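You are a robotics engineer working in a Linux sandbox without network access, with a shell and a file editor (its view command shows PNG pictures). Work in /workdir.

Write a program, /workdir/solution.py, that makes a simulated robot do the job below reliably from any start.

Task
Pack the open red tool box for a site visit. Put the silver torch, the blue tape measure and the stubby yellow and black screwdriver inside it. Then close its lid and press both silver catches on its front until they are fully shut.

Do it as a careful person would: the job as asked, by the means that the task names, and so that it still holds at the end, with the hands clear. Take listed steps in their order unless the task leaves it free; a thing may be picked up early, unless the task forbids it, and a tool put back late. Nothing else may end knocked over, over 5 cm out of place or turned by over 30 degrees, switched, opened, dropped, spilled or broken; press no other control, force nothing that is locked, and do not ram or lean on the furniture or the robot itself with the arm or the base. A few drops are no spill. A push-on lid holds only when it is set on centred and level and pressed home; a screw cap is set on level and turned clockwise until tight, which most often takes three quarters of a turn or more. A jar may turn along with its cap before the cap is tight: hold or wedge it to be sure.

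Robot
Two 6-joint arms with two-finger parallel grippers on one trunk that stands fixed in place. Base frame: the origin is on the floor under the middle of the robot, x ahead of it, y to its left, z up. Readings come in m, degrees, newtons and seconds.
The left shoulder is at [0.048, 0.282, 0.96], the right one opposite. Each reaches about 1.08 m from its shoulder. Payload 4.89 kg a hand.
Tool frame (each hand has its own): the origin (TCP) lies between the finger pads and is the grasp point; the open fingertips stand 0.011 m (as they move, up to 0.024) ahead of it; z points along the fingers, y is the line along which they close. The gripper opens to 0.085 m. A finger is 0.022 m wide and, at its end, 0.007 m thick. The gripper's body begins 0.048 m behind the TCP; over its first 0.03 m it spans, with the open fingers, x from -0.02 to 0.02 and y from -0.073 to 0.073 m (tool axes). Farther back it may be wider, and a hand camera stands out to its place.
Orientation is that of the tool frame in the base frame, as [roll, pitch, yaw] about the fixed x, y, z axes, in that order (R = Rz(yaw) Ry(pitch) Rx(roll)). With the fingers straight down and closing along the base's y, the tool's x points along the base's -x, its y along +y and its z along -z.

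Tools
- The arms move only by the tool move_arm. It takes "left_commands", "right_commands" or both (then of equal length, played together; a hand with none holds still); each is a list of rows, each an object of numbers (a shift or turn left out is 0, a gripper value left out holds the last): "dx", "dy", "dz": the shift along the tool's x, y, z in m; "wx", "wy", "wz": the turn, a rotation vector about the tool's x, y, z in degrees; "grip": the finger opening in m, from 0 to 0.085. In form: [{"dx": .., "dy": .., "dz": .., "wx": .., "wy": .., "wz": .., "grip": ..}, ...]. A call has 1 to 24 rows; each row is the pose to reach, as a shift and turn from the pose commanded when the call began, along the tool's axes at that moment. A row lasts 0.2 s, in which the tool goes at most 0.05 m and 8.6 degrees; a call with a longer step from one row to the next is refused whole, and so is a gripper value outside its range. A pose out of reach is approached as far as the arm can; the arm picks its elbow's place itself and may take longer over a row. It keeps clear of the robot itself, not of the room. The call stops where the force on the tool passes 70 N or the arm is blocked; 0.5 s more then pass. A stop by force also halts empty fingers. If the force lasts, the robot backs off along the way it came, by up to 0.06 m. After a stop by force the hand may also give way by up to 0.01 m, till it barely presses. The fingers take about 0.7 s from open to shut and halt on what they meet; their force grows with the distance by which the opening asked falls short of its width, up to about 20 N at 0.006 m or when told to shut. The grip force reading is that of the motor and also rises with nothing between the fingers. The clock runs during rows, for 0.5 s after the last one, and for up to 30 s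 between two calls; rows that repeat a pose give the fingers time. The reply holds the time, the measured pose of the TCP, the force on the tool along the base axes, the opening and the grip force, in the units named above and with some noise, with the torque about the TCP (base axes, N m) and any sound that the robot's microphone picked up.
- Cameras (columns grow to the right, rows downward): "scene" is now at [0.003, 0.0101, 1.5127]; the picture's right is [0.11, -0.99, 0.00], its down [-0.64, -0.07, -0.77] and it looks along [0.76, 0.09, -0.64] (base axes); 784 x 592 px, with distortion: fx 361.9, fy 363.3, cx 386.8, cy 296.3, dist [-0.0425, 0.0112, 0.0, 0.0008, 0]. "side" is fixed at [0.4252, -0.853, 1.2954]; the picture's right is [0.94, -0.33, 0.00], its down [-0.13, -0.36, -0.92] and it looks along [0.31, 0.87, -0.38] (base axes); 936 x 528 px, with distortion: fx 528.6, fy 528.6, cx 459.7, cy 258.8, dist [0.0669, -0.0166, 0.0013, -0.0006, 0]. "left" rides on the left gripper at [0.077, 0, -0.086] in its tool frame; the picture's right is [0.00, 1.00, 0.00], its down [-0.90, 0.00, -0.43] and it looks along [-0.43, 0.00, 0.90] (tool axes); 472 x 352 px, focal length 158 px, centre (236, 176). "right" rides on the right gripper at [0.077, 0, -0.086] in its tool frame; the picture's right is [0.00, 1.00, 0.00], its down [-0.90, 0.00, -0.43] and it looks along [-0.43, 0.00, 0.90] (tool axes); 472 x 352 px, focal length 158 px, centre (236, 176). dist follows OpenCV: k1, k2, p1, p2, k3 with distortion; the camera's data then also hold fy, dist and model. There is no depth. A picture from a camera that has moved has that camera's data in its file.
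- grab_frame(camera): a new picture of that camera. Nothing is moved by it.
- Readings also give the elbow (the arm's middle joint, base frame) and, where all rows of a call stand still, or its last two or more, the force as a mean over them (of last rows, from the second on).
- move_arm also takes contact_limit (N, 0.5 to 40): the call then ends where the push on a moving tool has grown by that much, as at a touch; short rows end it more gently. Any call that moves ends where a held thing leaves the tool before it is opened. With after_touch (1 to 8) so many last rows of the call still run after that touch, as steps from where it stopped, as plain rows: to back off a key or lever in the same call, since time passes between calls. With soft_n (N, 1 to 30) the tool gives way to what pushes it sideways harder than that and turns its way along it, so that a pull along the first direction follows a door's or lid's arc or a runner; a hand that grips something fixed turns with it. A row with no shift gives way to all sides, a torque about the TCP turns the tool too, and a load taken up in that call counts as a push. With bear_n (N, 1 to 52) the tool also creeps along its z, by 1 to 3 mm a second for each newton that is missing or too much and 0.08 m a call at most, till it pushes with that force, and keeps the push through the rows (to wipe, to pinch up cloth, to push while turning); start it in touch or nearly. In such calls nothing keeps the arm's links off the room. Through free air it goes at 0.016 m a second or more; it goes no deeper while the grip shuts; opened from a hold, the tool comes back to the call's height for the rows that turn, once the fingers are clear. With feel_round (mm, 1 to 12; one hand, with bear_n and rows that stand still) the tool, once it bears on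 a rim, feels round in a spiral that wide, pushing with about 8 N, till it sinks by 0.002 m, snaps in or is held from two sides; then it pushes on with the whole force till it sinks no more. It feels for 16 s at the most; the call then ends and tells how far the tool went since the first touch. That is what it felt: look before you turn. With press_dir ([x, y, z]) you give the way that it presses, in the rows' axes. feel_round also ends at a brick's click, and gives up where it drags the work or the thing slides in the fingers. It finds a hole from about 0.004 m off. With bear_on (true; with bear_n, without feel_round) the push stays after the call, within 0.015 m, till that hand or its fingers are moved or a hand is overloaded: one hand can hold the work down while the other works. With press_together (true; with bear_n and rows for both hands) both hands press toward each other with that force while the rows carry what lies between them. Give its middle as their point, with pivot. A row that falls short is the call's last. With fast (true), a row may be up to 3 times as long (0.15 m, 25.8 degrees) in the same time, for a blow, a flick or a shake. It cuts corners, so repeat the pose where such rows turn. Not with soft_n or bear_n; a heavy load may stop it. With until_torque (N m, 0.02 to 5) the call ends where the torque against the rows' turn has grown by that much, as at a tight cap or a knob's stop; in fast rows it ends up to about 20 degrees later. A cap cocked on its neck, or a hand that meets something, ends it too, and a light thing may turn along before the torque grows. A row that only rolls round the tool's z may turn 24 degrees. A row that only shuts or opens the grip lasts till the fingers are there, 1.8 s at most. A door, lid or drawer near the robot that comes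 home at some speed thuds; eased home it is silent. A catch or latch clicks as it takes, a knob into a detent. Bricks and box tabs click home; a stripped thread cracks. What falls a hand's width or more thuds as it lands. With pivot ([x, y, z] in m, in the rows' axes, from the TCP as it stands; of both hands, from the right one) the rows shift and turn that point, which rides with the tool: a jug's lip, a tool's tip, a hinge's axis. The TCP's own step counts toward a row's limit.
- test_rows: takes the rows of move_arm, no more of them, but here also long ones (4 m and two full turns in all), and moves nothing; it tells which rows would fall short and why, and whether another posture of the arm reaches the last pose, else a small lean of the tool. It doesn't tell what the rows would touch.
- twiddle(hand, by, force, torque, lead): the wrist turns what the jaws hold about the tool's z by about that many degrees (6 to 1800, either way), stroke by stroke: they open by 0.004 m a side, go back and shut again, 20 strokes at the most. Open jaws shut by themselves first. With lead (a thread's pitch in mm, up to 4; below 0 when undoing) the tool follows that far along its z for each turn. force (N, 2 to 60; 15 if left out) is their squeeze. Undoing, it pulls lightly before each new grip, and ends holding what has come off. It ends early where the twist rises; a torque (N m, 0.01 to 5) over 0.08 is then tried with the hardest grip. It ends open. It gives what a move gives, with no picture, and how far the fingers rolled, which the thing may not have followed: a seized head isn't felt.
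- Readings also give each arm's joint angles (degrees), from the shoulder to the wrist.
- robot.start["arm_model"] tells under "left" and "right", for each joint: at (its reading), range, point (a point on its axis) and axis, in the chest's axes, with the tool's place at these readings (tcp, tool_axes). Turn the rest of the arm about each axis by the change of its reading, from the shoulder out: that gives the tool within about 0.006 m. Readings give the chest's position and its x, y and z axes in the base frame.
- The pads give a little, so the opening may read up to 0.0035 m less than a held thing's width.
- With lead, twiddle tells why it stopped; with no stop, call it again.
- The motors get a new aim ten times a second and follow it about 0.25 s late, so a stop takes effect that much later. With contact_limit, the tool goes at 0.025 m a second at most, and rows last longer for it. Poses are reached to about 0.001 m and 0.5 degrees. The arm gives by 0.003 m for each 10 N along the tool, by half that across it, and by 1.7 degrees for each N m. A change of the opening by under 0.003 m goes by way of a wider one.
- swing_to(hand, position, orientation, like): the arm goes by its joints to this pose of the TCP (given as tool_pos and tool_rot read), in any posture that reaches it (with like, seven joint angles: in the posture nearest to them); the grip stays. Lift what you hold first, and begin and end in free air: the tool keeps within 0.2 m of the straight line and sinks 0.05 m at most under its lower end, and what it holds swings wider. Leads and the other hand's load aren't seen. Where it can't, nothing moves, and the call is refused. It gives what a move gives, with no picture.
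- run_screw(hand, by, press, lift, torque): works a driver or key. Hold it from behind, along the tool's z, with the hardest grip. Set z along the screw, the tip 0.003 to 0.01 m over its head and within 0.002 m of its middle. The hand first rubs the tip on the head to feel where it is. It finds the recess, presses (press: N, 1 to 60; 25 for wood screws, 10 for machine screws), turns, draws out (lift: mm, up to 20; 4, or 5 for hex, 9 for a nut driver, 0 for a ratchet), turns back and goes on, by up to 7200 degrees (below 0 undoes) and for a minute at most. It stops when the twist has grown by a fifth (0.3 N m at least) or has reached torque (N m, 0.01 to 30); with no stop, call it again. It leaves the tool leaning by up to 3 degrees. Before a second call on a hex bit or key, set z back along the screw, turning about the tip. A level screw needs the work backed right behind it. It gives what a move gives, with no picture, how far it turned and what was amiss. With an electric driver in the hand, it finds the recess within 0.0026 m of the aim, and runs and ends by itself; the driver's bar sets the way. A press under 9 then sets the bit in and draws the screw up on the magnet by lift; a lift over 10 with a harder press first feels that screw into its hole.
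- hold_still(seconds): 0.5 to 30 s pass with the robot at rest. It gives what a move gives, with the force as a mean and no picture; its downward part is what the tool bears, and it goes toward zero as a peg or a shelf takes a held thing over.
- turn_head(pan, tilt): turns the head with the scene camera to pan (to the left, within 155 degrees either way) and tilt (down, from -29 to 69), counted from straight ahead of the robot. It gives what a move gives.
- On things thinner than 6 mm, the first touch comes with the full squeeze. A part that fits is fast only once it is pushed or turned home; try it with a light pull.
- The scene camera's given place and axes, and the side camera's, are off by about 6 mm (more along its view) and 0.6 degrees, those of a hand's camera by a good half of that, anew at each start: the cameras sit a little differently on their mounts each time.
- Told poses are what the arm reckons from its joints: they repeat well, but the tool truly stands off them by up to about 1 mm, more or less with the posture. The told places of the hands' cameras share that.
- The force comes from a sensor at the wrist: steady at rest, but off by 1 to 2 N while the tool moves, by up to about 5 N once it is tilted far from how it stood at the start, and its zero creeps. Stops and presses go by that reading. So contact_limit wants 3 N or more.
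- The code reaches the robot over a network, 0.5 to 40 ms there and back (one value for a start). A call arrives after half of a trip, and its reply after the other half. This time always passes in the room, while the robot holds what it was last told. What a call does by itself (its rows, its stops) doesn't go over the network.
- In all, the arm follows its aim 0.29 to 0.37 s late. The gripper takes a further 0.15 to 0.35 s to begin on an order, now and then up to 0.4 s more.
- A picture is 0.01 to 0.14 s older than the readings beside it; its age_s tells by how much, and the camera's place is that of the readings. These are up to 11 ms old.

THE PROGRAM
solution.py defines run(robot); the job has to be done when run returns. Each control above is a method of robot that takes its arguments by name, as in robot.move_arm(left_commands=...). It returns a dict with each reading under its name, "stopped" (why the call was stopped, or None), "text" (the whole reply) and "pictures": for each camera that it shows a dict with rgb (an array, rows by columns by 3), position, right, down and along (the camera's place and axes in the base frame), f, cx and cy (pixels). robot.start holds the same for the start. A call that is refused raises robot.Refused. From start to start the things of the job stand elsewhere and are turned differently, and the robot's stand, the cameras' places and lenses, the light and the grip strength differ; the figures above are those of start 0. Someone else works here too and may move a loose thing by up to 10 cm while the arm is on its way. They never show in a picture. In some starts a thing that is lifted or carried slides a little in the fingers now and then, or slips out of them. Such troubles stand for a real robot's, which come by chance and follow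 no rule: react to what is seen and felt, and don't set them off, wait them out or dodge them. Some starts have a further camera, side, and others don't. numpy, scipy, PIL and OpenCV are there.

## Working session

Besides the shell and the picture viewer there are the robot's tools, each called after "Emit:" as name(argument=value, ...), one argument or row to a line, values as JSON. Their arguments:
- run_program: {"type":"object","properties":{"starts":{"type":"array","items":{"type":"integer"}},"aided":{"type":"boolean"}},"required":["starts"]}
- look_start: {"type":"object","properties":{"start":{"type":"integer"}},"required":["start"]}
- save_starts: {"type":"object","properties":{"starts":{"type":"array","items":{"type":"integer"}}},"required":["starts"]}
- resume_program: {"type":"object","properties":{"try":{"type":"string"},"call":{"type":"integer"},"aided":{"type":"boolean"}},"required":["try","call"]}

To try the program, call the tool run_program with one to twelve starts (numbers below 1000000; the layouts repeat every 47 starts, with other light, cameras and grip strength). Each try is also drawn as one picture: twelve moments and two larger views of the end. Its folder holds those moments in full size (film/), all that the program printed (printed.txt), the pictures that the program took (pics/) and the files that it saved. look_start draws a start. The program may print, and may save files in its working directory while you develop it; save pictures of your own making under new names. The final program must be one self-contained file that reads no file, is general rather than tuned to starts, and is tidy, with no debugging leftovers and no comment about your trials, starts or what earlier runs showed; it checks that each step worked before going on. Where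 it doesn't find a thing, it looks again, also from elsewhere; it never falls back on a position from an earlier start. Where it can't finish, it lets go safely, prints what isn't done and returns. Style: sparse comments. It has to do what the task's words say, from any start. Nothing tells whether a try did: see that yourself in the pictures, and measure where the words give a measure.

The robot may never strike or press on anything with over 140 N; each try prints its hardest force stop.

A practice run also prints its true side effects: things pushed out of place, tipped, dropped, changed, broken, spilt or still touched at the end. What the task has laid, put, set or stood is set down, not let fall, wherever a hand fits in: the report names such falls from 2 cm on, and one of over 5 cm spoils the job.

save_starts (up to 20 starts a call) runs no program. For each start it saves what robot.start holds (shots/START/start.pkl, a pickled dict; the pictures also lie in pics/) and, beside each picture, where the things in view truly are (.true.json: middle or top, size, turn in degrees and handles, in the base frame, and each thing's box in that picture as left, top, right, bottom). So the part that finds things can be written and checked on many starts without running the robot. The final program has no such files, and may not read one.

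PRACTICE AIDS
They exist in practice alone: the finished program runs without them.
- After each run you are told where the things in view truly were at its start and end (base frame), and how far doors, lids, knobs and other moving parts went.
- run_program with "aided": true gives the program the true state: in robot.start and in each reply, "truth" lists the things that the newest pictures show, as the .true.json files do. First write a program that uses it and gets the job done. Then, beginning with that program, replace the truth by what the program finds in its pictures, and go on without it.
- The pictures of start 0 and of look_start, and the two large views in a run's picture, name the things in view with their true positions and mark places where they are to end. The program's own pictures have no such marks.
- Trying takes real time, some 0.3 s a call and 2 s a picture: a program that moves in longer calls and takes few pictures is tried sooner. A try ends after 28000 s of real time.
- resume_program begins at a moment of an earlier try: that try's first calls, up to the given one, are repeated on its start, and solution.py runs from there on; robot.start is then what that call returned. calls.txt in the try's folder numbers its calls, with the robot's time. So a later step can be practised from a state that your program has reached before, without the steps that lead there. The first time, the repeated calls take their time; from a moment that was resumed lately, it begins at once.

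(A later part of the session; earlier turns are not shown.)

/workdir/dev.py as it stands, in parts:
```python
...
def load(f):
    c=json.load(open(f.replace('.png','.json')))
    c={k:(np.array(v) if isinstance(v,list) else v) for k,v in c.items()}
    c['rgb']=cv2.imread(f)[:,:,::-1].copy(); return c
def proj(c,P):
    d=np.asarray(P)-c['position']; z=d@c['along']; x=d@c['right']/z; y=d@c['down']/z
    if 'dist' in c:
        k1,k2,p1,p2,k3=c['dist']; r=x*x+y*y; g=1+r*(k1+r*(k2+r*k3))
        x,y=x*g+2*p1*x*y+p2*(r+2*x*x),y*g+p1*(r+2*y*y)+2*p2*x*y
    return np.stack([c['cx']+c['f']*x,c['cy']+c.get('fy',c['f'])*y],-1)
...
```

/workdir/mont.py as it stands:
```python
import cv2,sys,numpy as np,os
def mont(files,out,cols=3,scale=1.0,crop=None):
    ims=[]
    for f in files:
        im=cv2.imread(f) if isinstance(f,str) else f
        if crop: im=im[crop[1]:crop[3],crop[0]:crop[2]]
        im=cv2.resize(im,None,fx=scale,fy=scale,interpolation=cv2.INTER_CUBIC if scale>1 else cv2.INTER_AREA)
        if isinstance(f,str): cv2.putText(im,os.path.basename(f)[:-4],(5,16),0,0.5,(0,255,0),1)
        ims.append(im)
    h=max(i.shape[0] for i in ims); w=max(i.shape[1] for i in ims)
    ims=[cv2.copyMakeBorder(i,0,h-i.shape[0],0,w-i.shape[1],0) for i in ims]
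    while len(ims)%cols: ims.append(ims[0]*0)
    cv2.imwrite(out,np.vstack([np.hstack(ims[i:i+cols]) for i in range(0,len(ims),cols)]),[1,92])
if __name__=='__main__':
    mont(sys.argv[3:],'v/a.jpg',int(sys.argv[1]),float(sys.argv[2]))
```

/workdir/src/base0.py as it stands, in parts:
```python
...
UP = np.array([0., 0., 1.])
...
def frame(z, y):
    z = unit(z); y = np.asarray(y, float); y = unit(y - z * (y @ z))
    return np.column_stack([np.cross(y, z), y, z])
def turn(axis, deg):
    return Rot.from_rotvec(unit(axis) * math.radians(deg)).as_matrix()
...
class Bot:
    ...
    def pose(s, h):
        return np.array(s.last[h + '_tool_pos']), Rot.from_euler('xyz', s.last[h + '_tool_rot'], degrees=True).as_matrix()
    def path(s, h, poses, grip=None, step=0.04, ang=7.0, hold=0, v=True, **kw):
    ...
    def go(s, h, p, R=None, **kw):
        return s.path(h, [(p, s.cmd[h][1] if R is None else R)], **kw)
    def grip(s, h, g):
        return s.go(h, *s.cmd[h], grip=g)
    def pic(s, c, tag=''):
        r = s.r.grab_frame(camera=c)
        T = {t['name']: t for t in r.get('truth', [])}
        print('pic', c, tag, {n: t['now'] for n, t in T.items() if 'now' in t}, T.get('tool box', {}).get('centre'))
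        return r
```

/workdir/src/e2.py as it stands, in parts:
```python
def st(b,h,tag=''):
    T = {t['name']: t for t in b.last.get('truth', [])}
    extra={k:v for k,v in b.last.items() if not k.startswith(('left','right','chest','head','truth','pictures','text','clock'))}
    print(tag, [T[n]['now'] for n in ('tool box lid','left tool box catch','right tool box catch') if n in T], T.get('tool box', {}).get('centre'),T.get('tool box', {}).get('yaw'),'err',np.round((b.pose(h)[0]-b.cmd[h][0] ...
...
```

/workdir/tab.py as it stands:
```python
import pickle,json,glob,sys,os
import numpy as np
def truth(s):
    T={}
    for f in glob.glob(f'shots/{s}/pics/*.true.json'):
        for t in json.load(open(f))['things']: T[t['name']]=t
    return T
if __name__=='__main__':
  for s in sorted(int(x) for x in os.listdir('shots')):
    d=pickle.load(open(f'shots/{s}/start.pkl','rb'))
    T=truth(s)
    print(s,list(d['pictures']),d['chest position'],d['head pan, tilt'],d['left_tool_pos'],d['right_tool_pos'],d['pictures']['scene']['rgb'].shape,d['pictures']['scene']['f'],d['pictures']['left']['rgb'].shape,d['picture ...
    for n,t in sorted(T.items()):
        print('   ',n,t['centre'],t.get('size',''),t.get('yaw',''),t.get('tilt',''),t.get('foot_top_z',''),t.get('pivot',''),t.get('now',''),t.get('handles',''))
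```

```bash
cd /workdir && d=$(ls -d runs/* | tail -1); grep -v '^pic' $d/printed.txt | cut -c1-300
```

```text
at [105.0, 70.0, 70.0] [0.803, 0.0, 0.777] -90.0 err [-0.1  0.3  0.2] F [-3.4, -1.6, -1.1] gap 0.0852 0.2 {'stopped': None}
grip [105.0, 70.0, 70.0] [0.803, 0.0, 0.777] -90.0 err [0.  0.  0.3] F [-3.2, -4.8, -1.2] gap 0.07 11.9 {'stopped': None}
100 [99.9, 70.0, 70.0] [0.803, 0.0, 0.777] -90.0 err [ 0.5 -0.1 -0.1] F [-3.6, -6.4, -1.9] gap 0.07 11.9 {'stopped': None}
90 [88.9, 70.0, 70.0] [0.803, 0.0, 0.777] -90.0 err [-0.6  0.  -0.2] F [-3.4, -2.2, -1.4] gap 0.07 11.6 {'stopped': None}
80 [78.4, 70.0, 70.0] [0.803, 0.0, 0.777] -90.0 err [-0.2  0.1 -0.4] F [-3.7, -3.2, -2.5] gap 0.07 12.6 {'stopped': None}
70 [67.8, 70.0, 70.0] [0.803, 0.0, 0.777] -90.0 err [ 0.2 -0.1 -0.2] F [-3.6, -4.6, -3.4] gap 0.07 11.9 {'stopped': None}
60 [57.1, 70.0, 70.0] [0.803, 0.0, 0.777] -90.0 err [-0.1  0.  -0.2] F [-4.0, -5.9, -3.2] gap 0.07 12.1 {'stopped': None}
45 [41.4, 70.0, 70.0] [0.803, 0.0, 0.777] -90.0 err [ 0.2 -0.2  0.1] F [-5.2, -5.1, -2.4] gap 0.07 11.2 {'stopped': None}
30 [-0.0, 70.0, 70.0] [0.803, 0.0, 0.777] -90.0 err [0. 0. 0.] F [-3.7, -3.2, -0.7] gap 0.0636 0.0 {'stopped': 'stopped in row 5 (right hand): the held thing left the tool; the commanded pose is now the measured one', 'heard': 'thud', 'stopped in row 5 (right hand)': 'the held thing left the tool; t
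20 [-0.0, 70.0, 70.0] [0.803, 0.0, 0.777] -90.0 err [ 0.1 -0.2  1.1] F [-3.5, -2.0, -0.8] gap 0.066 0.1 {'stopped': None}
10 [-0.0, 70.0, 70.0] [0.803, 0.0, 0.777] -90.0 err [0.1 0.4 0.4] F [-3.2, -2.3, -0.8] gap 0.066 0.2 {'stopped': None}
open [-0.0, 70.0, 70.0] [0.803, 0.0, 0.777] -90.0 err [0.1 0.4 0.4] F [-3.3, -2.5, -0.6] gap 0.0848 0.0 {'stopped': None}
open [-0.0, 70.0, 70.0] [0.803, 0.0, 0.777] -90.0 err [0.1 0.4 0.4] F [-3.7, -2.2, -0.8] gap 0.0848 0.0 {'stopped': None}
 [-0.0, 70.0, 70.0] [0.803, 0.0, 0.777] -90.0 err [ 0.7 -0.3  0.6] F [-3.9, -2.2, -1.3] gap 0.0848 0.1 {'stopped': None}
at catch [-0.0, 70.0, 70.0] [0.803, 0.0, 0.777] -90.0 err [1.1 0.1 0.4] F [-0.2, -0.3, 0.0] gap 0.0548 0.1 {'stopped': None}
grip [-0.0, 70.0, 70.0] [0.803, 0.0, 0.777] -90.0 err [ 1.1 -0.2  0.5] F [-0.5, -0.6, -0.1] gap 0.034 7.1 {'stopped': None}
60 [-0.0, 70.0, 58.5] [0.803, 0.0, 0.777] -90.0 err [ 0.5 -0.2 -0.5] F [-1.2, -0.6, -2.5] gap 0.034 8.1 {'stopped': None}
50 [-0.0, 70.0, 44.1] [0.803, 0.0, 0.777] -90.0 err [ 0.8 -0.4  0.3] F [-3.0, -1.0, -1.8] gap 0.034 7.5 {'stopped': None}
40 [-0.0, 70.0, 31.5] [0.803, 0.0, 0.777] -90.0 err [ 0.6  0.1 -0.2] F [-0.5, -2.0, -3.3] gap 0.034 7.8 {'stopped': None}
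30 [-0.0, 70.0, 18.3] [0.803, 0.0, 0.777] -90.0 err [ 1.  -0.  -0.5] F [0.5, -0.2, -3.8] gap 0.034 7.9 {'stopped': None}
open [-0.0, 70.0, 18.2] [0.803, 0.0, 0.777] -90.0 err [ 1.  -0.2  0.4] F [-0.1, 0.0, -0.2] gap 0.0552 0.0 {'stopped': None}
25 [-0.0, 70.0, 11.6] [0.803, 0.0, 0.777] -90.0 err [ 1.4 -0.   0.1] F [1.5, -1.1, -3.5] gap 0.034 6.9 {'stopped': None}
20 [-0.0, 70.0, 4.0] [0.803, 0.0, 0.777] -90.0 err [ 2.2 -0.4 -0.4] F [3.8, -0.6, -3.3] gap 0.034 6.6 {'stopped': None}
15 [-0.0, 70.0, 0.1] [0.803, 0.0, 0.777] -90.0 err [0. 0. 0.] F [-0.6, -0.7, -0.4] gap 0.0296 0.2 {'stopped': 'stopped in row 4 (right hand): the held thing left the tool; the commanded pose is now the measured one', 'heard': 'click', 'stopped in row 4 (right hand)': 'the held thing left the tool; t
10 [-0.0, 70.0, 0.0] [0.804, 0.0, 0.777] -90.0 err [ 0.2 -1.  -0.1] F [-0.8, -3.5, -0.2] gap 0.034 7.6 {'stopped': None}
6 [-0.0, 70.0, -0.0] [0.804, 0.0, 0.777] -90.0 err [-2.5 -0.9 -1.3] F [-6.5, -3.8, -0.7] gap 0.034 7.8 {'stopped': None}
3 [-0.0, 70.0, -0.0] [0.806, 0.0, 0.777] -89.0 err [-2.1 -1.1 -2.2] F [-6.0, -2.2, -2.7] gap 0.034 8.0 {'stopped': None}
0 [-0.0, 70.0, -0.0] [0.808, 0.001, 0.777] -89.0 err [-1.9 -1.1 -2.7] F [-6.0, -3.6, -3.4] gap 0.034 8.0 {'stopped': None}
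open [-0.0, 70.0, 0.0] [0.808, 0.001, 0.777] -89.0 err [-1.8 -1.1 -2.6] F [-0.3, -0.4, -0.2] gap 0.0548 0.1 {'stopped': None}
0.156 [-0.0, 70.0, 0.0] [0.808, 0.001, 0.777] -89.0 err [-0.1  0.2  0. ] F [-0.4, -0.6, -0.1] gap 0.0 16.1 {'stopped': None}
0.154 [-0.0, 70.0, 0.0] [0.808, 0.001, 0.777] -89.0 err [-0.2 -0.4  0. ] F [-0.2, -0.3, -0.6] gap 0.0 16.1 {'stopped': None}
0.152 [-0.0, 70.0, 0.0] [0.808, 0.001, 0.777] -89.0 err [-0.3 -0.4 -0.2] F [-0.1, -0.2, 0.1] gap 0.0 16.6 {'stopped': None}
0.15 [-0.0, 70.0, 0.0] [0.808, 0.001, 0.777] -89.0 err [-0.2  0.2 -0.1] F [-0.6, -0.3, 0.0] gap 0.0 15.5 {'stopped': None}
0.148 [-0.0, 70.0, 0.0] [0.808, 0.001, 0.777] -89.0 err [-0.1  0.4 -0.1] F [-0.5, -0.3, -0.3] gap 0.0 16.0 {'stopped': None}
0.146 [-0.0, 70.0, 0.0] [0.808, 0.001, 0.777] -89.0 err [ 0.  -0.3 -0.1] F [-0.5, 0.1, -0.2] gap 0.0 15.7 {'stopped': None}
0.144 [-0.0, 70.0, 0.0] [0.808, 0.001, 0.777] -89.0 err [-0.1 -0.1 -0.2] F [0.2, -0.1, -0.9] gap 0.0 15.8 {'stopped': None}
0.142 [-0.0, 70.0, 0.0] [0.808, 0.001, 0.777] -89.0 err [-0.2 -0.  -0.2] F [-0.5, -0.4, -0.5] gap 0.0 16.2 {'stopped': None}
0.14 [-0.0, 70.0, 0.0] [0.808, 0.001, 0.777] -89.0 err [-0.2  0.1 -0.1] F [-0.5, 0.1, -0.3] gap 0.0 15.7 {'stopped': None}
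0.138 [-0.0, 70.0, -0.0] [0.808, 0.001, 0.777] -89.0 err [-1.8 -0.   0. ] F [-6.0, 1.0, 0.8] gap 0.0 10.5 {'stopped': None}
0.136 [-0.0, 70.0, -0.0] [0.809, 0.0, 0.777] -89.0 err [-2.2 -0.6  0.2] F [-7.1, -1.9, 2.7] gap 0.0 9.7 {'stopped': None}
0.134 [-0.0, 70.0, -0.0] [0.81, 0.001, 0.777] -89.0 err [-2.3 -0.2 -0.1] F [-7.0, -1.7, 2.3] gap 0.0 9.9 {'stopped': None}
 [-0.0, 70.0, 0.0] [0.81, 0.001, 0.777] -89.0 err [ 0.5 -0.1 -0.7] F [-0.1, -0.3, -0.4] gap 0.0 15.8 {'stopped': None}
```

```bash
cd /workdir && cat > g2.py <<'E'
from dev import *
def ortho(c,o,ex,ey,xr,yr,res=0.0005):
    xs=np.arange(*xr,res); ys=np.arange(*yr,res)
    P=o+xs[None,:,None]*ex+ys[:,None,None]*ey
    uv=proj(c,P).astype(np.float32)
    im=cv2.remap(c['rgb'][:,:,::-1].copy(),uv[...,0],uv[...,1],cv2.INTER_CUBIC)
    im=(255*(im/255.)**0.6).astype(np.uint8)
    for k in np.arange(-0.3,0.3,0.02):
        i=int((k-xr[0])/res); j=int((k-yr[0])/res)
        cv2.line(im,(i,0),(i,9999),(0,200,0),1); cv2.line(im,(0,j),(9999,j),(0,200,0),1)
        cv2.putText(im,f'{k*100:.0f}',(i+2,12),0,.4,(0,255,255)); cv2.putText(im,f'{k*100:.0f}',(2,j-2),0,.4,(0,255,255))
    return im
import pickle
out=[]
for s,h,cam,ex in ((0,'right','side',[-1,0,0]),(3,'left','side',[-1,0,0]),(13,'right','side',[0,1,0])):
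    d=pickle.load(open(f'shots/{s}/start.pkl','rb'))
    out.append(ortho(d['pictures'][cam],np.array(d[h+'_tool_pos']),np.array(ex),np.array([0,0,-1]),(-.1,.125),(-.18,.04)))
out.append(ortho(load('runs/003_start0/pics/028_side.png'),np.array([.66,-.12,.87]),np.array([1,0,0]),np.array([0,0,-1]),(-.1,.125),(-.18,.04)))
mont(out,'v/a.jpg',4)
E
python3 g2.py
```

```text
(no output)
```

View /workdir/v/a.jpg

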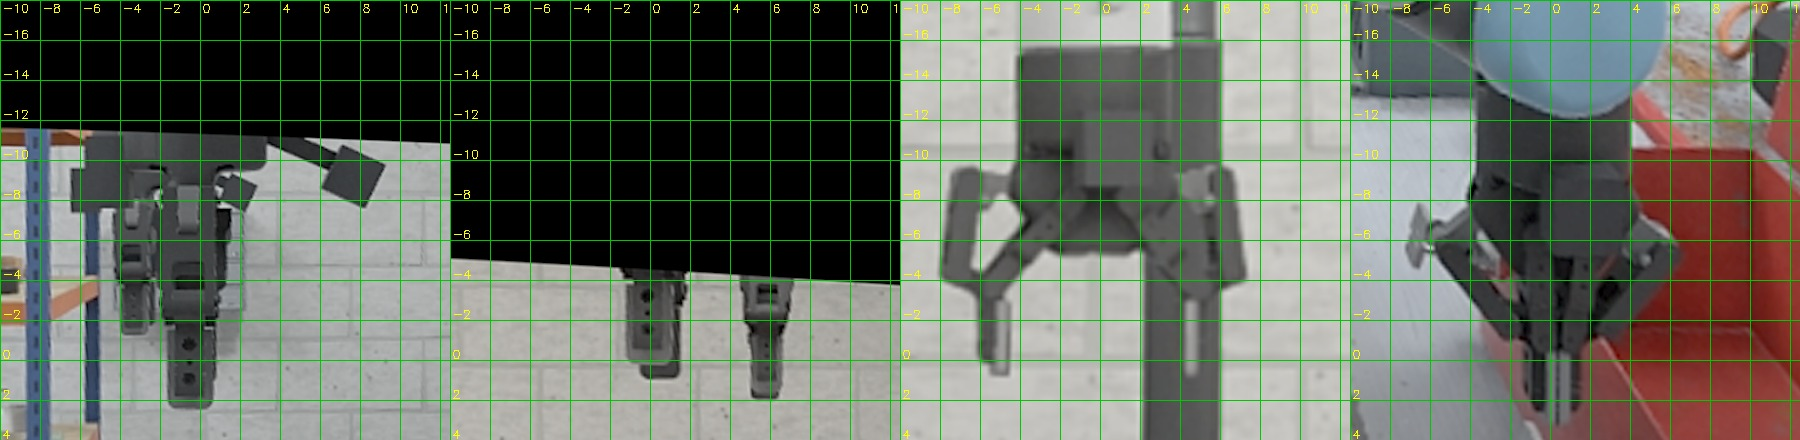

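```bash
cd /workdir && cat > src/e3.py <<'E'
def st(b,h,tag=''):
    T = {t['name']: t for t in b.last.get('truth', [])}
    print(tag, [T[n]['now'] for n in ('tool box lid','left tool box catch','right tool box catch') if n in T], T.get('tool box', {}).get('centre'),'err',np.round((b.pose(h)[0]-b.cmd[h][0])*1e3,1),'F',np.round(np.array(b.last[h+'_ft_force'])-b.f0,1),b.last.get('heard',''),b.last['stopped'] or '')
def run(robot):
    b = Bot(robot); h='right'; b.f0=0
    import functools
    b.path=functools.partial(b.path,v=False)
    D = frame([0,0,-1],[0,1,0])
    B=turn(UP,180); O=np.array([.81,0,.71]); H=np.array([-.103,0,.135])
    # lid by straddle
    g=0.075; tip=0.0145
    def lid(th):
        be=np.interp(th,[10,105],[40,-50]); s,c=math.sin(math.radians(be)),math.cos(math.radians(be))
        z=-np.array([c,0,s]); m=np.array([-s,0,c]); R=frame(z,m)
        d=0.015*np.clip((38-abs(be))/15,0,1)
        p=np.array([0.208-d-tip*z[0]-g/2*abs(s),0,0])
        pts=p-m*g/2+np.linspace(tip-.037,tip,38)[:,None]*z
        lim=np.where(pts[:,0]<.203,.001,np.where(pts[:,0]<.221,.012,1))
        p[2]+=(lim-pts[:,2]).min()
        L=B@turn([0,1,0],-th)
        return O+B@H+L@p, L@R
    p,R=lid(103.5)
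    b.go(h,p+[-0.01,0,0.035],R,grip=0.085); b.go(h,p+[0,0,0.03],R,hold=3); b.f0=np.array(b.last[h+'_ft_force']); st(b,h,'pre'); print(b.last['right_joint angles'])
    b.go(h,p,R,step=0.008,hold=3); b.grip(h,g); b.pic(h); b.pic('side'); st(b,h,'at')
    a0=103.5
    for a in (95,90,85,80,75,70,60,45,30,20,10,4,0):
        b.path(h,[lid(x) for x in np.linspace(a0,a,5)[1:]],hold=3); st(b,h,a); a0=a
        if a in (60,4): b.pic(h); b.pic('side')
    b.go(h,b.cmd[h][0]+[-.02,0,0],step=0.003); st(b,h,'out'); b.go(h,b.cmd[h][0]+[-.08,0,0.03])
    P=np.array([.109,.12,.1]); Q=np.array([.024,0,.05])
    def cp(a): return O+B@(P+turn([0,1,0],a)@Q)
    R=turn([0,1,0],-50)@D
    off=-R@np.array([-.011,0,.012])
    b.go(h,cp(70)+off+[-.04,0,-.01],R,grip=0); b.go(h,cp(78)+off,R,hold=3); b.f0=np.array(b.last[h+'_ft_force'])
    a0=78
    for a in (70,65,60,50,60,50,40,50,40,30,40,30,25,20,30,20,16,12,20,12,9,6,12,6,4,2,0,-2,10):
        b.path(h,[(cp(x)+off,R) for x in np.linspace(a0,a,3)[1:]],hold=4); st(b,h,a); a0=a
    b.pic('side'); print(' '*1500)
E
cat src/base0.py src/e3.py > solution.py
```

```text
(no output)
```

Emit:
run_program(
  starts=[0],
  aided=true,
)

```text
start 0: the program ran to its end; ended at 99 s after 57 calls; force stops 0; side effects: none; picture: runs/005_start0/film.png
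truly, at the start (base frame, m): torch middle [0.788, -0.33, 0.732], turned 135.0 degrees; tool box middle [0.803, 0.0, 0.777], turned -90.0 degrees; tape measure middle [0.653, -0.279, 0.743], turned -44.0 degrees; stubby screwdriver middle [0.828, 0.489, 0.726], turned -60.0 degrees; tool box lid middle [0.954, 0.0, 0.942], turned to 105.0 degrees (shut 0.0, open 105.0); left tool box catch middle [0.667, 0.12, 0.812], turned to 70.0 degrees (shut 0.0, open 70.0); right tool box catch middle [0.667, -0.12, 0.812], turned to 70.0 degrees (shut 0.0, open 70.0)
truly, at the end (base frame, m): torch middle [0.788, -0.33, 0.732], turned 135.0 degrees; tool box middle [0.803, 0.0, 0.777], turned -90.0 degrees; tape measure middle [0.653, -0.279, 0.743], turned -44.0 degrees; stubby screwdriver middle [0.828, 0.489, 0.726], turned -60.0 degrees; tool box lid middle [0.809, 0.0, 0.859], turned to -0.0 degrees (shut 0.0, open 105.0); left tool box catch middle [0.667, 0.12, 0.812], turned to 70.0 degrees (shut 0.0, open 70.0); right tool box catch middle [0.692, -0.12, 0.843], turned to 0.0 degrees (shut 0.0, open 70.0); vice handle middle [1.003, -0.015, 0.772], turned to -0.7 degrees (shut 0.0, open -360.0); plain wooden board middle [0.95, -0.42, 0.72], turned -89.0 degrees
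truly, parts that move: tool box lid turns from 0 (shut) to 105 (open) degrees: 105 at the start, -0 to 105 on the way, -0 at the end; left tool box catch turns from 0 (shut) to 70 (open) degrees: 70 at the start, 70 to 70 on the way, 70 at the end; right tool box catch turns from 0 (shut) to 70 (open) degrees: 70 at the start, -0 to 70 on the way, 0 at the end; vice handle turns from 0 (shut) to -360 (open) degrees: -0.7 at the start, -0.7 to -0.7 on the way, -0.7 at the end; sliding vice jaw slides from -78 (shut) to 32 (open) mm: 0 at the start, 0 to 0 on the way, 0 at the end; spindle collet turns from 0 (shut) to 360 (open) degrees: 0 at the start, 0 to 0 on the way, 0 at the end
.0, 0.777] err [-3.9 -0.5  0.8] F [0.5 0.2 0.3]  
12 [-0.0, 70.0, 0.2] [0.803, 0.0, 0.777] err [-4.6  0.3  0.7] F [ 0.2  0.3 -0.3]  
9 [-0.0, 70.0, 0.2] [0.803, 0.0, 0.777] err [-4.3 -0.4  0.4] F [-0.4  0.2 -0.3]  
6 [-0.0, 70.0, 0.2] [0.803, 0.0, 0.777] err [-4.   0.1  0.5] F [0.  0.2 0. ]  
12 [-0.0, 70.0, 0.2] [0.803, 0.0, 0.777] err [-4.1 -0.5  1. ] F [ 0.3  0.  -0.4]  
6 [-0.0, 70.0, 0.2] [0.803, 0.0, 0.777] err [-4.2 -0.1  0.7] F [0.3 0.2 0. ]  
4 [-0.0, 70.0, 0.2] [0.803, 0.0, 0.777] err [-4.2  0.3  0.1] F [ 0.2  0.2 -0.3]  
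2 [-0.0, 70.0, 0.2] [0.803, 0.0, 0.777] err [-4.5 -0.6  0.5] F [-0.3  0.3  0.1]  
0 [-0.0, 70.0, -0.0] [0.803, 0.0, 0.777] err [-5.  -0.2 -0.1] F [-2.9  0.4 -0.3]  
-2 [-0.0, 70.0, -0.0] [0.803, 0.0, 0.777] err [-6.  -0.3 -1.2] F [-4.9 -1.1 -0.3]  
10 [-0.0, 70.0, 0.0] [0.803, 0.0, 0.777] err [-4.8 -0.3  0.5] F [0.4 0.2 0. ]  
pic side  {'tool box lid': -0.0, 'left tool box catch': 70.0, 'right tool box catch': 0.0, 'vice handle': -0.7} [0.803, 0.0, 0.777]
```

```bash
cd /workdir && d=$(ls -d runs/* | tail -1); grep -v '^pic' $d/printed.txt | cut -c1-200
```

```text
pre [105.0, 70.0, 70.0] [0.803, 0.0, 0.777] err [-4.8 -0.2  1.7] F [0. 0. 0.]  
[19.8, 72.3, 0.0, 1.3, 107.1, 101.1, 106.2]
at [105.0, 70.0, 70.0] [0.803, 0.0, 0.777] err [-4.6 -0.4  1.8] F [ 0.5 -0.5  0.2]  
95 [102.2, 70.0, 70.0] [0.803, 0.0, 0.777] err [-4.5 -0.3  1.8] F [ 1.2 -0.1  1. ]  
90 [98.7, 70.0, 70.0] [0.803, 0.0, 0.777] err [-4.2  0.   2. ] F [ 1.5 -1.   2.1]  
85 [94.4, 70.0, 70.0] [0.803, 0.0, 0.777] err [-4.5 -0.1  2.6] F [1.2 0.1 2.8]  
80 [89.9, 70.0, 70.0] [0.803, 0.0, 0.777] err [-4.6  0.   2. ] F [0.7 0.8 1.3]  
75 [85.5, 70.0, 70.0] [0.803, 0.0, 0.777] err [-4.7  0.2  1.2] F [ 0.1  0.2 -0.2]  
70 [81.7, 70.0, 70.0] [0.803, 0.0, 0.777] err [-4.7 -0.2  1.5] F [ 0.4 -0.7  0. ]  
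60 [58.9, 70.0, 70.0] [0.803, 0.0, 0.777] err [-5.1  0.2  1.3] F [-1.3  0.  -1.1]  
45 [44.1, 70.0, 70.0] [0.803, 0.0, 0.777] err [-4.9 -0.4  0.8] F [-1.3 -0.2 -1.6]  
30 [29.2, 70.0, 70.0] [0.803, 0.0, 0.777] err [-4.5 -0.3  1.1] F [-1.5  1.5 -1.4]  
20 [19.1, 70.0, 70.0] [0.803, 0.0, 0.777] err [-4.5 -0.2  0.6] F [-1.5 -0.4 -1.8]  
10 [9.2, 70.0, 70.0] [0.803, 0.0, 0.777] err [-4.4 -0.3  0.9] F [-1.7 -0.2 -2.5]  
4 [3.2, 70.0, 70.0] [0.803, 0.0, 0.777] err [-4.6 -0.2  0.6] F [-2.4 -0.7 -2.5]  
0 [-0.0, 70.0, 70.0] [0.803, 0.0, 0.777] err [-4.9 -0.1  0.7] F [-0.8 -0.2  0. ] thud 
out [-0.0, 70.0, 70.0] [0.803, 0.0, 0.777] err [-4.5 -0.1  1.2] F [-1.4 -0.5 -0.1]  
70 [-0.0, 70.0, 67.7] [0.803, 0.0, 0.777] err [-3.8 -0.1  0.6] F [ 0.1  0.2 -0.6]  
65 [-0.0, 70.0, 63.4] [0.803, 0.0, 0.777] err [-3.8 -0.1  0.4] F [-0.2  0.6 -0.9]  
60 [-0.0, 70.0, 58.6] [0.803, 0.0, 0.777] err [-4.   0.1  0.6] F [ 0.4  0.2 -0.3]  
50 [-0.0, 70.0, 49.8] [0.803, 0.0, 0.777] err [-4.3 -0.   0.5] F [ 0.1  0.2 -0.8]  
60 [-0.0, 70.0, 49.8] [0.803, 0.0, 0.777] err [-3.6 -0.   0.9] F [0.5 0.4 0. ]  
50 [-0.0, 70.0, 49.8] [0.803, 0.0, 0.777] err [-4.4  0.1  0.6] F [-0.1  0.6 -0.5]  
40 [-0.0, 70.0, 39.1] [0.803, 0.0, 0.777] err [-4.2  0.2  1. ] F [ 0.   0.1 -0.4]  
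50 [-0.0, 70.0, 39.1] [0.803, 0.0, 0.777] err [-3.8 -0.2  0.8] F [0.3 0.9 0. ]  
40 [-0.0, 70.0, 39.1] [0.803, 0.0, 0.777] err [-4.1  0.2  0.4] F [ 0.4  0.  -0.2]  
30 [-0.0, 70.0, 29.5] [0.803, 0.0, 0.777] err [-4.4 -0.4  0.2] F [ 0.  1. -1.]  
40 [-0.0, 70.0, 29.4] [0.803, 0.0, 0.777] err [-4.3 -0.   0.6] F [0.3 0.5 0.2]  
30 [-0.0, 70.0, 29.4] [0.803, 0.0, 0.777] err [-4.  -0.3  0.4] F [-0.3  0.  -0.4]  
25 [-0.0, 70.0, 23.7] [0.803, 0.0, 0.777] err [-4.   0.1  0.7] F [-0.3 -0.4 -0.1]  
20 [-0.0, 70.0, 18.6] [0.803, 0.0, 0.777] err [-3.9 -0.4  0.7] F [-0.4  0.7 -0.1]  
30 [-0.0, 70.0, 18.6] [0.803, 0.0, 0.777] err [-4.3 -0.   0.4] F [ 0.6  0.3 -0.1]  
20 [-0.0, 70.0, 18.6] [0.803, 0.0, 0.777] err [-4.  -0.4  0.8] F [ 0.2  0.  -0.7]  
16 [-0.0, 70.0, 15.1] [0.803, 0.0, 0.777] err [-4.2 -0.1  0.5] F [-0.1 -0.2 -0.4]  
12 [-0.0, 70.0, 0.2] [0.803, 0.0, 0.777] err [-4.8  0.1  0.6] F [-0.3  0.4  0. ] click 
20 [-0.0, 70.0, 0.2] [0.803, 0.0, 0.777] err [-3.9 -0.5  0.8] F [0.5 0.2 0.3]  
12 [-0.0, 70.0, 0.2] [0.803, 0.0, 0.777] err [-4.6  0.3  0.7] F [ 0.2  0.3 -0.3]  
9 [-0.0, 70.0, 0.2] [0.803, 0.0, 0.777] err [-4.3 -0.4  0.4] F [-0.4  0.2 -0.3]  
6 [-0.0, 70.0, 0.2] [0.803, 0.0, 0.777] err [-4.   0.1  0.5] F [0.  0.2 0. ]  
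12 [-0.0, 70.0, 0.2] [0.803, 0.0, 0.777] err [-4.1 -0.5  1. ] F [ 0.3  0.  -0.4]  
6 [-0.0, 70.0, 0.2] [0.803, 0.0, 0.777] err [-4.2 -0.1  0.7] F [0.3 0.2 0. ]  
4 [-0.0, 70.0, 0.2] [0.803, 0.0, 0.777] err [-4.2  0.3  0.1] F [ 0.2  0.2 -0.3]  
2 [-0.0, 70.0, 0.2] [0.803, 0.0, 0.777] err [-4.5 -0.6  0.5] F [-0.3  0.3  0.1]  
0 [-0.0, 70.0, -0.0] [0.803, 0.0, 0.777] err [-5.  -0.2 -0.1] F [-2.9  0.4 -0.3]  
-2 [-0.0, 70.0, -0.0] [0.803, 0.0, 0.777] err [-6.  -0.3 -1.2] F [-4.9 -1.1 -0.3]  
10 [-0.0, 70.0, 0.0] [0.803, 0.0, 0.777] err [-4.8 -0.3  0.5] F [0.4 0.2 0. ]  
                                                                                                                                                                                                        
```

```bash
cd /workdir && cat > src/a_geom.py <<'E'
"""Packs the torch, tape measure and screwdriver into the tool box, shuts its lid and both catches."""
import itertools
import math
from collections import namedtuple

import cv2
import numpy as np
from scipy.spatial import cKDTree
from scipy.spatial.transform import Rotation

AHEAD, LEFT, UP = np.eye(3)
BENCH = 0.71


class Trouble(Exception):
    """A step did not go as planned."""


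# ---------------------------------------------------------------- geometry

def sin(degrees):
    return np.sin(np.radians(degrees))


def cos(degrees):
    return np.cos(np.radians(degrees))


def unit(v):
    v = np.asarray(v, float)
    return v / np.maximum(np.linalg.norm(v, axis=-1, keepdims=True), 1e-12)


def turn(axis, degrees):
    return Rotation.from_rotvec(np.multiply.outer(degrees, axis), degrees=True).as_matrix()


def frame(z, y):
    """Axes with the given z and with y as near as may be to the given one."""
    z = unit(z)
    y = unit(y - z * (y @ z))
    return np.column_stack([np.cross(y, z), y, z])


def grid(*ranges):
    return np.array(list(itertools.product(*ranges)), float)


class Block(namedtuple("Block", "origin axes low high")):
    """A cuboid from low to high in the frame given by origin and axes."""

    def corners(self):
        return grid(*zip(self.low, self.high)) @ self.axes.T + self.origin

    def distance(self, points):
        local = (points - self.origin) @ self.axes
        out = np.maximum(np.maximum(self.low - local, local - self.high), 0)
        return np.sqrt(np.einsum("...i,...i", out, out))


class ToolBox:
    """The box's own frame lies under its middle, with x toward the catches."""
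    HALF = np.array([0.1, 0.2])
    RIM = 0.135
    SHEET = 0.004
    HINGE = np.array([-0.103, 0, 0.135])
    LID_OPEN = 105
    # Parts of the lid, from its hinge.
    SLAB = (0.003, -0.2, 0.001), (0.203, 0.2, 0.023)
    TAB = (0.203, -0.035, 0.012), (0.221, 0.035, 0.020)
    HANDLE = (0.095, -0.068, 0.023), (0.111, 0.068, 0.066)
    CATCHES = (0.12, -0.12)
    CATCH_OPEN = 70
    CATCH_FACE = 0.116

    def __init__(self, pose, lid=LID_OPEN):
        self.pose, self.lid = np.array(pose, float), lid
        self.origin = np.array([pose[0], pose[1], BENCH])
        self.axes = turn(UP, pose[2])

    def to_world(self, points):
        return np.asarray(points) @ self.axes.T + self.origin

    def to_local(self, points):
        return (points - self.origin) @ self.axes

    def holds(self, point):
        return bool(np.all(np.abs(self.to_local(point)[:2]) < self.HALF))

    def lid_frame(self, angle):
        return self.to_world(self.HINGE), self.axes @ turn(LEFT, -angle)

    def thumb_tab(self, y, angle):
        """The outer edge of a catch's thumb tab, in the box's frame."""
        return np.array([0.109, y, 0.1]) + turn(LEFT, angle) @ [0.024, 0, 0.05]

    def part(self, low, high):
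        return Block(self.origin, self.axes, low, high)

    def red_parts(self):
        return [self.part((*-self.HALF, 0), (*self.HALF, self.RIM)), Block(*self.lid_frame(self.lid), *self.SLAB)]

    def solids(self, skip_catch=None):
        (x, y), t, z = self.HALF, self.SHEET, self.RIM
        parts = [((-x, -y, 0), (t - x, y, z)), ((x - t, -y, 0), (x, y, z)),
                 ((-x, -y, 0), (x, t - y, z)), ((-x, y - t, 0), (x, y, z))]
        parts += [((x, c - 0.02, 0.09), (0.166, c + 0.02, 0.126)) for c in self.CATCHES if c != skip_catch]
        keepers = [((0.203, c - 0.018, 0.004), (0.216, c + 0.018, 0.012)) for c in self.CATCHES]
        lid = self.lid_frame(self.lid)
        return [self.part(*p) for p in parts] + [Block(*lid, *p) for p in (self.SLAB, self.TAB, self.HANDLE, *keepers)]


E
cat > src/b_boxvis.py <<'E'
# ---------------------------------------------------------------- cameras and the box in their pictures

class Mounts:
    """How each camera sits off its told place (m) and axes (degrees), as learnt from the box's outline."""

    def __init__(self, names):
        self.slot = {name: slice(6 * i, 6 * i + 6) for i, name in enumerate(names)}
        spread = [[0.002] * 3 + [0.25] * 3 if name in ("left", "right") else [0.004, 0.004, 0.008] + [0.45] * 3
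                  for name in names]
        self.error = np.zeros(6 * len(names))
        self.trust = np.diag(np.ravel(spread) ** -2)


class View:
    def __init__(self, name, picture, mounts):
        self.name, self.picture, self.mounts = name, picture, mounts
        self.rgb = np.asarray(picture["rgb"], np.float32)
        self.told_axes = np.column_stack([picture[k] for k in ("right", "down", "along")])
        self.size = np.array(self.rgb.shape[1::-1])
        self.focal = np.array([picture["f"], picture.get("fy", picture["f"])])
        self.centre = np.array([picture["cx"], picture["cy"]]) - 0.5
        r, g, b = cv2.split(cv2.GaussianBlur(self.rgb, (0, 0), 0.7))
        self.redness = r - g - np.maximum(g - b, 0)
        self.red = (self.redness > 0.22 * (r + g + 20)).astype(np.float32)
        self.dark = (np.maximum(r, np.maximum(g, b)) < 50).astype(np.float32)

    def place(self, error=None):
        e = (self.mounts.error if error is None else error)[self.mounts.slot[self.name]]
        tilt = Rotation.from_rotvec(e[3:], degrees=True).as_matrix()
        return self.picture["position"] + self.told_axes @ e[:3], self.told_axes @ tilt

    def project(self, points, error=None):
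        """Pixels of the points; those far out of view land far outside the picture."""
        eye, axes = self.place(error)
        local = (points - eye) @ axes
        xy = local[..., :2] / np.maximum(local[..., 2:], 1e-3)
        if self.picture.get("dist") is not None:
            k1, k2, p1, p2, k3 = self.picture["dist"]
            x, y = np.moveaxis(np.clip(xy, -1.6, 1.6), -1, 0)
            r = np.minimum(x * x + y * y, 2.5)
            skew = np.stack([2 * p1 * x * y + p2 * (r + 2 * x * x), p1 * (r + 2 * y * y) + 2 * p2 * x * y], -1)
            xy = xy * (1 + r * (k1 + r * (k2 + r * k3)))[..., None] + skew
        return np.clip(self.centre + self.focal * xy, -2e4, 2e4)

    def on_level(self, pixels, z):
        """Where the pixels' rays meet the height z, leaving lens distortion aside."""
        eye, axes = self.place()
        rays = (pixels - self.centre) / self.focal @ axes[:, :2].T + axes[:, 2]
        return eye + rays * ((z - eye[2]) / np.minimum(rays[..., 2], -1e-3))[..., None]


def sample(image, pixels, outside=0.0):
    """The image's values at a 2-D array of pixels."""
    return cv2.remap(image, np.asarray(pixels, np.float32), None, cv2.INTER_LINEAR, borderValue=(outside,) * 3)


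def red_match(views, shrink=3):
    """Gives a function that tells how well a box covers the red in the pictures, 1 at best."""
    votes = [cv2.resize(v.red - (1 - v.red) * (1 - v.dark), None, fx=1 / shrink, fy=1 / shrink,
                        interpolation=cv2.INTER_AREA) for v in views]
    reds = [max(np.maximum(vote, 0).sum(), 100) for vote in votes]

    def match(box):
        corners = np.array([part.corners() for part in box.red_parts()])
        total = 0
        for view, vote, red in zip(views, votes, reds):
            cover = np.zeros(vote.shape, np.uint8)
            for pixels in (view.project(corners) + 0.5) / shrink - 0.5:
                cv2.fillConvexPoly(cover, cv2.convexHull((pixels * 16).astype(np.int32)), 1, shift=4)
            total += vote[cover > 0].sum() / red
        return total / len(views)
    return match


def climb(score, start, steps, rounds):
    """Pattern search for the highest score, with steps halved each round."""
    best, value = np.array(start, float), score(start)
    for scale in 0.5 ** np.arange(rounds):
        moves = np.vstack([np.diag(steps), -np.diag(steps)]) * scale
        for _ in range(20):
            before = value
            for move in moves:
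                trial = score(best + move)
                if trial > value:
                    best, value = best + move, trial
            if value == before:
                break
    return value, best


def search_box(views, lid):
    """The box roughly, tried at every heading on the largest red patch of each picture."""
    match = red_match(views)
    starts = []
    for view in views:
        count, _, stats, middles = cv2.connectedComponentsWithStats(view.red.astype(np.uint8))
        if count > 1:
            spot = view.on_level(middles[1 + np.argmax(stats[1:, cv2.CC_STAT_AREA])], BENCH + ToolBox.RIM)
            starts.append(spot[:2])
    if not starts:
        return None

    def score(pose):
        return match(ToolBox(pose, lid))
    rough = [climb(score, max(((*xy, yaw) for xy in starts), key=score), (0.03, 0.03, 8), 1)
             for yaw in range(0, 360, 30)]
    rough.sort(key=lambda found: -found[0])
    value, pose = max((climb(score, p, (0.012, 0.012, 4), 3) for _, p in rough[:3]), key=lambda found: found[0])
    return ToolBox(pose, lid) if value > 0.4 else None


def outline(box, eye):
    """Points on the box's rounded outline as seen from eye, with their outward normals."""
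    points, normals = [], []
    for part in box.red_parts():
        ends = np.array([part.low, part.high])
        local_eye = (eye - part.origin) @ part.axes
        for k, a, b in itertools.product(range(3), (0, 1), (0, 1)):
            across = [(k + 1) % 3, (k + 2) % 3]
            radius = 0.007 if k == 2 else 0.002
            out = np.array([2 * a - 1, 2 * b - 1])
            along = np.arange(ends[0, k] + 0.015, ends[1, k] - 0.012, 0.01)
            p = np.zeros((len(along), 3))
            p[:, k], p[:, across] = along, ends[[a, b], across] - radius * out
            n = unit(np.cross(np.eye(3)[k], p - local_eye))
            n *= np.sign(n[:, across] @ out)[:, None]
            shown = np.all(n[:, across] * out > 0, axis=1)
            points.append((p + radius * n)[shown] @ part.axes.T + part.origin)
            normals.append(n[shown] @ part.axes.T)
    return np.vstack(points), np.vstack(normals)


def red_edges(view, box, reach):
    """Outline points in the box's frame, the pixels where red ends beside them, and the normals there."""
    points, normals = outline(box, view.place()[0])
    pixels = view.project(points)
    across = unit(view.project(points + 0.001 * normals) - pixels)
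    offsets = np.arange(-reach - 3, reach + 3.1, 0.5)
    line = pixels[:, None] + offsets[:, None] * across[:, None]
    red, level, dark = (sample(image, line) for image in (view.red, view.redness, view.dark))
    fall = np.pad(level[:, :-2] - level[:, 2:], ((0, 0), (1, 1)))
    at = 6 + np.argmax((fall[:, 6:-6] * red[:, :-12] * (1 - red[:, 12:])), axis=1)
    rows = np.arange(len(at))
    near = at[:, None] + np.arange(-3, 4)
    weight = np.maximum(fall[rows[:, None], near], 1e-6)
    shift = (weight * offsets[near]).sum(1) / weight.sum(1)
    good = ((red[rows, at - 6] > 0.9) & (red[rows, at + 6] < 0.1) & (dark[rows, at + 6] < 0.5) & (fall[rows, at] > 6)
            & np.all((line > 1) & (line < view.size - 2), axis=(1, 2)))
    return box.to_local(points[good]), (pixels + shift[:, None] * across)[good], across[good]


def fit_box(views, box, mounts):
    """Fits the box's pose and the cameras' mounts to its outline. None if that is not where expected."""
    state = np.concatenate([box.pose, mounts.error])
    prior, trust = state.copy(), np.zeros((len(state), len(state)))
    trust[:3, :3], trust[3:, 3:] = np.diag(np.array([0.02, 0.02, 4.0]) ** -2), mounts.trust
    for reach in (9, 6, 4, 3):
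        edges = [red_edges(view, ToolBox(state[:3], box.lid), reach) for view in views]

        def misfit(s):
            placed = ToolBox(s[:3])
            return np.concatenate([((view.project(placed.to_world(p), s[3:]) - seen) * n).sum(1)
                                   for view, (p, seen, n) in zip(views, edges)])
        miss = misfit(state)
        slope = np.column_stack([(misfit(state + d) - miss) / 1e-5 for d in np.eye(len(state)) * 1e-5])
        step = np.zeros(len(state))
        for _ in range(5):
            weight = 0.7 / (1 + ((miss + slope @ step) / (0.2 * reach)) ** 2)
            total = slope.T * weight @ slope + trust
            step = np.linalg.solve(total, trust @ (prior - state) - slope.T @ (weight * miss))
        state = state + step
    close = np.abs(misfit(state)) < 1.2
    if close.sum() < 25 or close.mean() < 0.7:
        return None
    mounts.error, mounts.trust = state[3:], np.linalg.inv(np.linalg.inv(total)[3:, 3:])
    return ToolBox(state[:3], box.lid)


E
cat > tbox.py <<'E'
import time
from tab import *
exec(open('src/a_geom.py').read()+open('src/b_boxvis.py').read())
def true_box(T):
    a=np.array(T['left tool box catch']['pivot']);b=np.array(T['right tool box catch']['pivot']);h=np.array(T['tool box lid']['pivot'])
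    f=(a+b)/2-h; l=b-a; yaw=np.degrees(np.angle(complex(*f[:2])+complex(*l[:2])*-1j))
    c=(a+b)/2*0.103/0.212+h*0.109/0.212
    return np.array([c[0],c[1],yaw])
if __name__=='__main__':
  np.set_printoptions(precision=1,suppress=True,linewidth=200)
  errs=[];ms=[]
  for s in range(34):
    d=pickle.load(open(f'shots/{s}/start.pkl','rb')); t=true_box(truth(s)); o=[]
    for names in (['scene','left','right'],list(d['pictures'])):
        m=Mounts(names); V=[View(n,d['pictures'][n],m) for n in names]
        t0=time.time(); b=search_box(V,105); t1=time.time(); f=fit_box(V,b,m); t2=time.time()
        e=lambda b: None if b is None else np.r_[(b.pose[:2]-t[:2])*1e3,(b.pose[2]-t[2]+180)%360-180]
        o+=[e(b),round(float(red_match(V)(b)),2),e(f)]
    errs.append(o[-1]); ms.append(m.error)
    print(s,*o,round(t1-t0,1),round(t2-t1,1))
  print(np.mean(errs,0),np.std(errs,0)); ms=np.array(ms).reshape(-1,4,6)*[1e3,1e3,1e3,10,10,10]; print(ms.mean(0),ms.std(0))
E
python3 tbox.py
```

```text
0 [12.9 -2.2  0. ] 0.86 [ 6.1 -1.1  0.2] [11.8 -0.   0. ] 0.87 [ 5.5 -0.2 -0.2] 0.1 0.0
1 [6.9 2.4 0.5] 0.84 [ 3.9 -1.1 -0.3] [ 6.6  0.8 -0.5] 0.85 [ 3.7 -1.3 -0.2] 0.2 0.0
2 [20.2 -0.9  1. ] 0.88 [7.3 1.7 0.2] [16.8  0.1  0. ] 0.87 [6.9 1.6 0.3] 0.2 0.0
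3 [22.2 -2.4  0. ] 0.86 [ 8.1 -0.7  0.4] [10.2 -5.4  0. ] 0.83 [ 7.2 -0.9  0.3] 0.1 0.0
4 [10.8  1.4 -1.4] 0.87 [ 0.3 -0.   0.2] [13.8  4.4 -1.4] 0.88 [ 0.5 -0.3  0.2] 0.1 0.0
5 [16.6  3.3  0. ] 0.86 [ 3.8  0.9 -0.1] [15.9  1.7  1. ] 0.85 [ 4.2 -0.1  0.1] 0.1 0.0
6 [14.4  4.7  0.2] 0.84 [ 4.3  1.6 -0.1] [ 6.5  3.1 -0.8] 0.84 [ 4.2  1.5 -0.2] 0.1 0.0
7 [2.6 3.3 2.5] 0.78 [2.3 5.1 0.5] [2.6 3.3 2.5] 0.81 [1.7 3.9 0.2] 0.1 0.0
8 [15.4  1.4 -3.6] 0.81 [ 3.3  1.4 -0.3] [14.7  0.4 -3.6] 0.82 [ 3.8  1.2 -0.3] 0.1 0.0
9 [12.4 -1.7 -1. ] 0.81 [ 3.1 -1.2  0.4] [12.4 -1.7 -1. ] 0.83 [ 3.3 -2.1  0.2] 0.1 0.0
10 [ -0.2 -12.9  -1.2] 0.73 [-1.9 -1.7  0.3] [ 2.  -2.3 -0.2] 0.75 [-2.7 -1.6  0.2] 0.1 0.0
11 [15.3  3.8  2.8] 0.88 [4.5 3.6 0.4] [ 9.3 -2.2  0.8] 0.84 [4.6 2.7 0.3] 0.1 0.0
12 [18.1 -2.3 -0.7] 0.81 [ 7.  -2.   0.1] [12.5 -2.2 -2.7] 0.82 [ 6.7 -2.4 -0.1] 0.1 0.0
13 [9.8 1.3 1.5] 0.85 [ 3.2  2.2 -0.1] [ 9.8 -1.7  0.5] 0.71 [ 3.4  2.1 -0. ] 0.1 0.0
14 [ 6.4 -2.6  2.5] 0.89 [-1.4 -2.   0.4] [ 3.4 -2.6  2.5] 0.89 [-1.4 -1.6  0.5] 0.1 0.0
15 [ 8.7  6.5 -3. ] 0.6 [ 5.7 -0.6 -0.1] [ 8.7  3.5 -1. ] 0.67 [ 5.2 -0.5 -0.2] 0.2 0.0
16 [12.2  3.9  2.2] 0.84 [4.7 7.3 0.1] [ 6.2 12.9 -0.8] 0.86 [ 4.3  7.6 -0.1] 0.1 0.0
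17 [ 9.6 12.8  2.2] 0.84 [ 2.   7.3 -0.3] [12.6 15.8  2.2] 0.86 [ 2.1  7.6 -0.2] 0.1 0.0
18 [ 2.8  2.5 -2. ] 0.62 [-4.  -3.8  0. ] [ 2.8  2.5 -2. ] 0.67 [-4.1 -3.7 -0.1] 0.2 0.0
19 [18.1  4.6  0. ] 0.87 [ 6. -0.  0.] [6.7 6.2 0. ] 0.87 [ 5.7  0.8 -0. ] 0.2 0.0
20 [21.8 -4.2  0. ] 0.85 [6.1 0.2 0. ] [15.8 -7.2  1. ] 0.85 [ 5.8 -0.9  0.2] 0.1 0.0
21 [ 6.5  3.2 -1. ] 0.86 [ 0.   1.4 -0.5] [ 4.9 -0.7  1. ] 0.85 [ 0.7  1.2 -0.5] 0.1 0.0
22 [5.1 0.8 1.1] 0.88 [ 1.6  3.1 -0.1] [5.1 3.8 1.1] 0.86 [ 1.5  3.5 -0. ] 0.1 0.0
23 [ 7.3  0.5 -0.7] 0.81 [ 3.1 -0.2  0. ] [ 5.5  0.8 -0.7] 0.76 [ 2.4 -0.3  0.1] 0.1 0.0
24 [4.8 6.4 0. ] 0.81 [3.5 0.4 0.4] [ 5.8  5.4 -1. ] 0.83 [2.9 0.  0.2] 0.1 0.0
25 [ 8.  -6.7  0. ] 0.62 [ 0.7 -2.4  0.4] [ 6.7 -7.9  0. ] 0.68 [ 0.3 -2.   0.3] 0.2 0.0
26 [ 6.3  7.8 -2. ] 0.69 [4.5 3.4 0. ] [6.3 7.8 0. ] 0.74 [ 3.7  3.3 -0.3] 0.2 0.0
27 [15.4 -3.5 -1.9] 0.82 [ 6.7 -0.8 -0.1] [ 6.4 -0.5 -0.9] 0.76 [ 6.2 -0.8 -0. ] 0.1 0.0
28 [ 6.4 -1.5 -1. ] 0.75 [ 4.8  1.5 -0.3] [ 4.5 -3.2  0. ] 0.78 [ 4.6  1.5 -0.3] 0.2 0.0
29 [15.8  7.9  0.6] 0.89 [ 1.6  2.1 -0.1] [3.8 7.9 1.6] 0.89 [ 1.5  2.6 -0. ] 0.1 0.0
30 [19.9  1.2 -2. ] 0.88 [ 5.3 -1.6  0.2] [11.4  4.2 -2. ] 0.89 [ 5.3 -1.4  0.2] 0.1 0.0
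31 [ 4.6 -5.2  0.6] 0.79 [ 1.2 -2.4 -0.5] [ 4.6 -5.2  0.6] 0.81 [ 0.9 -3.  -0.4] 0.1 0.0
32 [10.9 -0.1 -0.3] 0.88 [ 3.9 -0.7  0.3] [10.7  1.9 -0.3] 0.89 [ 3.5 -0.6  0.2] 0.2 0.0
33 [ 9.7 -0.3  0.5] 0.87 [ 0.6  1.8 -0.2] [10.2  1.1 -0.5] 0.88 [ 1.   1.5 -0.1] 0.1 0.0
[3.1 0.6 0. ] [2.6 2.6 0.2]
[[-0.1 -0.5  0.6  0.3 -0.2  0.6]
 [-0.3  0.3 -0.5 -0.1 -0.1  0.5]
 [ 0.2  0.  -0.7  0.1  0.1 -0.1]
 [ 0.5  1.1 -1.9 -0.2  0.1  0.3]] [[1.4 2.  7.3 2.6 2.7 2.9]
 [0.9 0.8 1.6 1.8 1.7 0.8]
 [0.8 0.9 1.4 1.6 1.4 1. ]
 [1.3 1.6 4.6 1.7 2.  2.5]]
```

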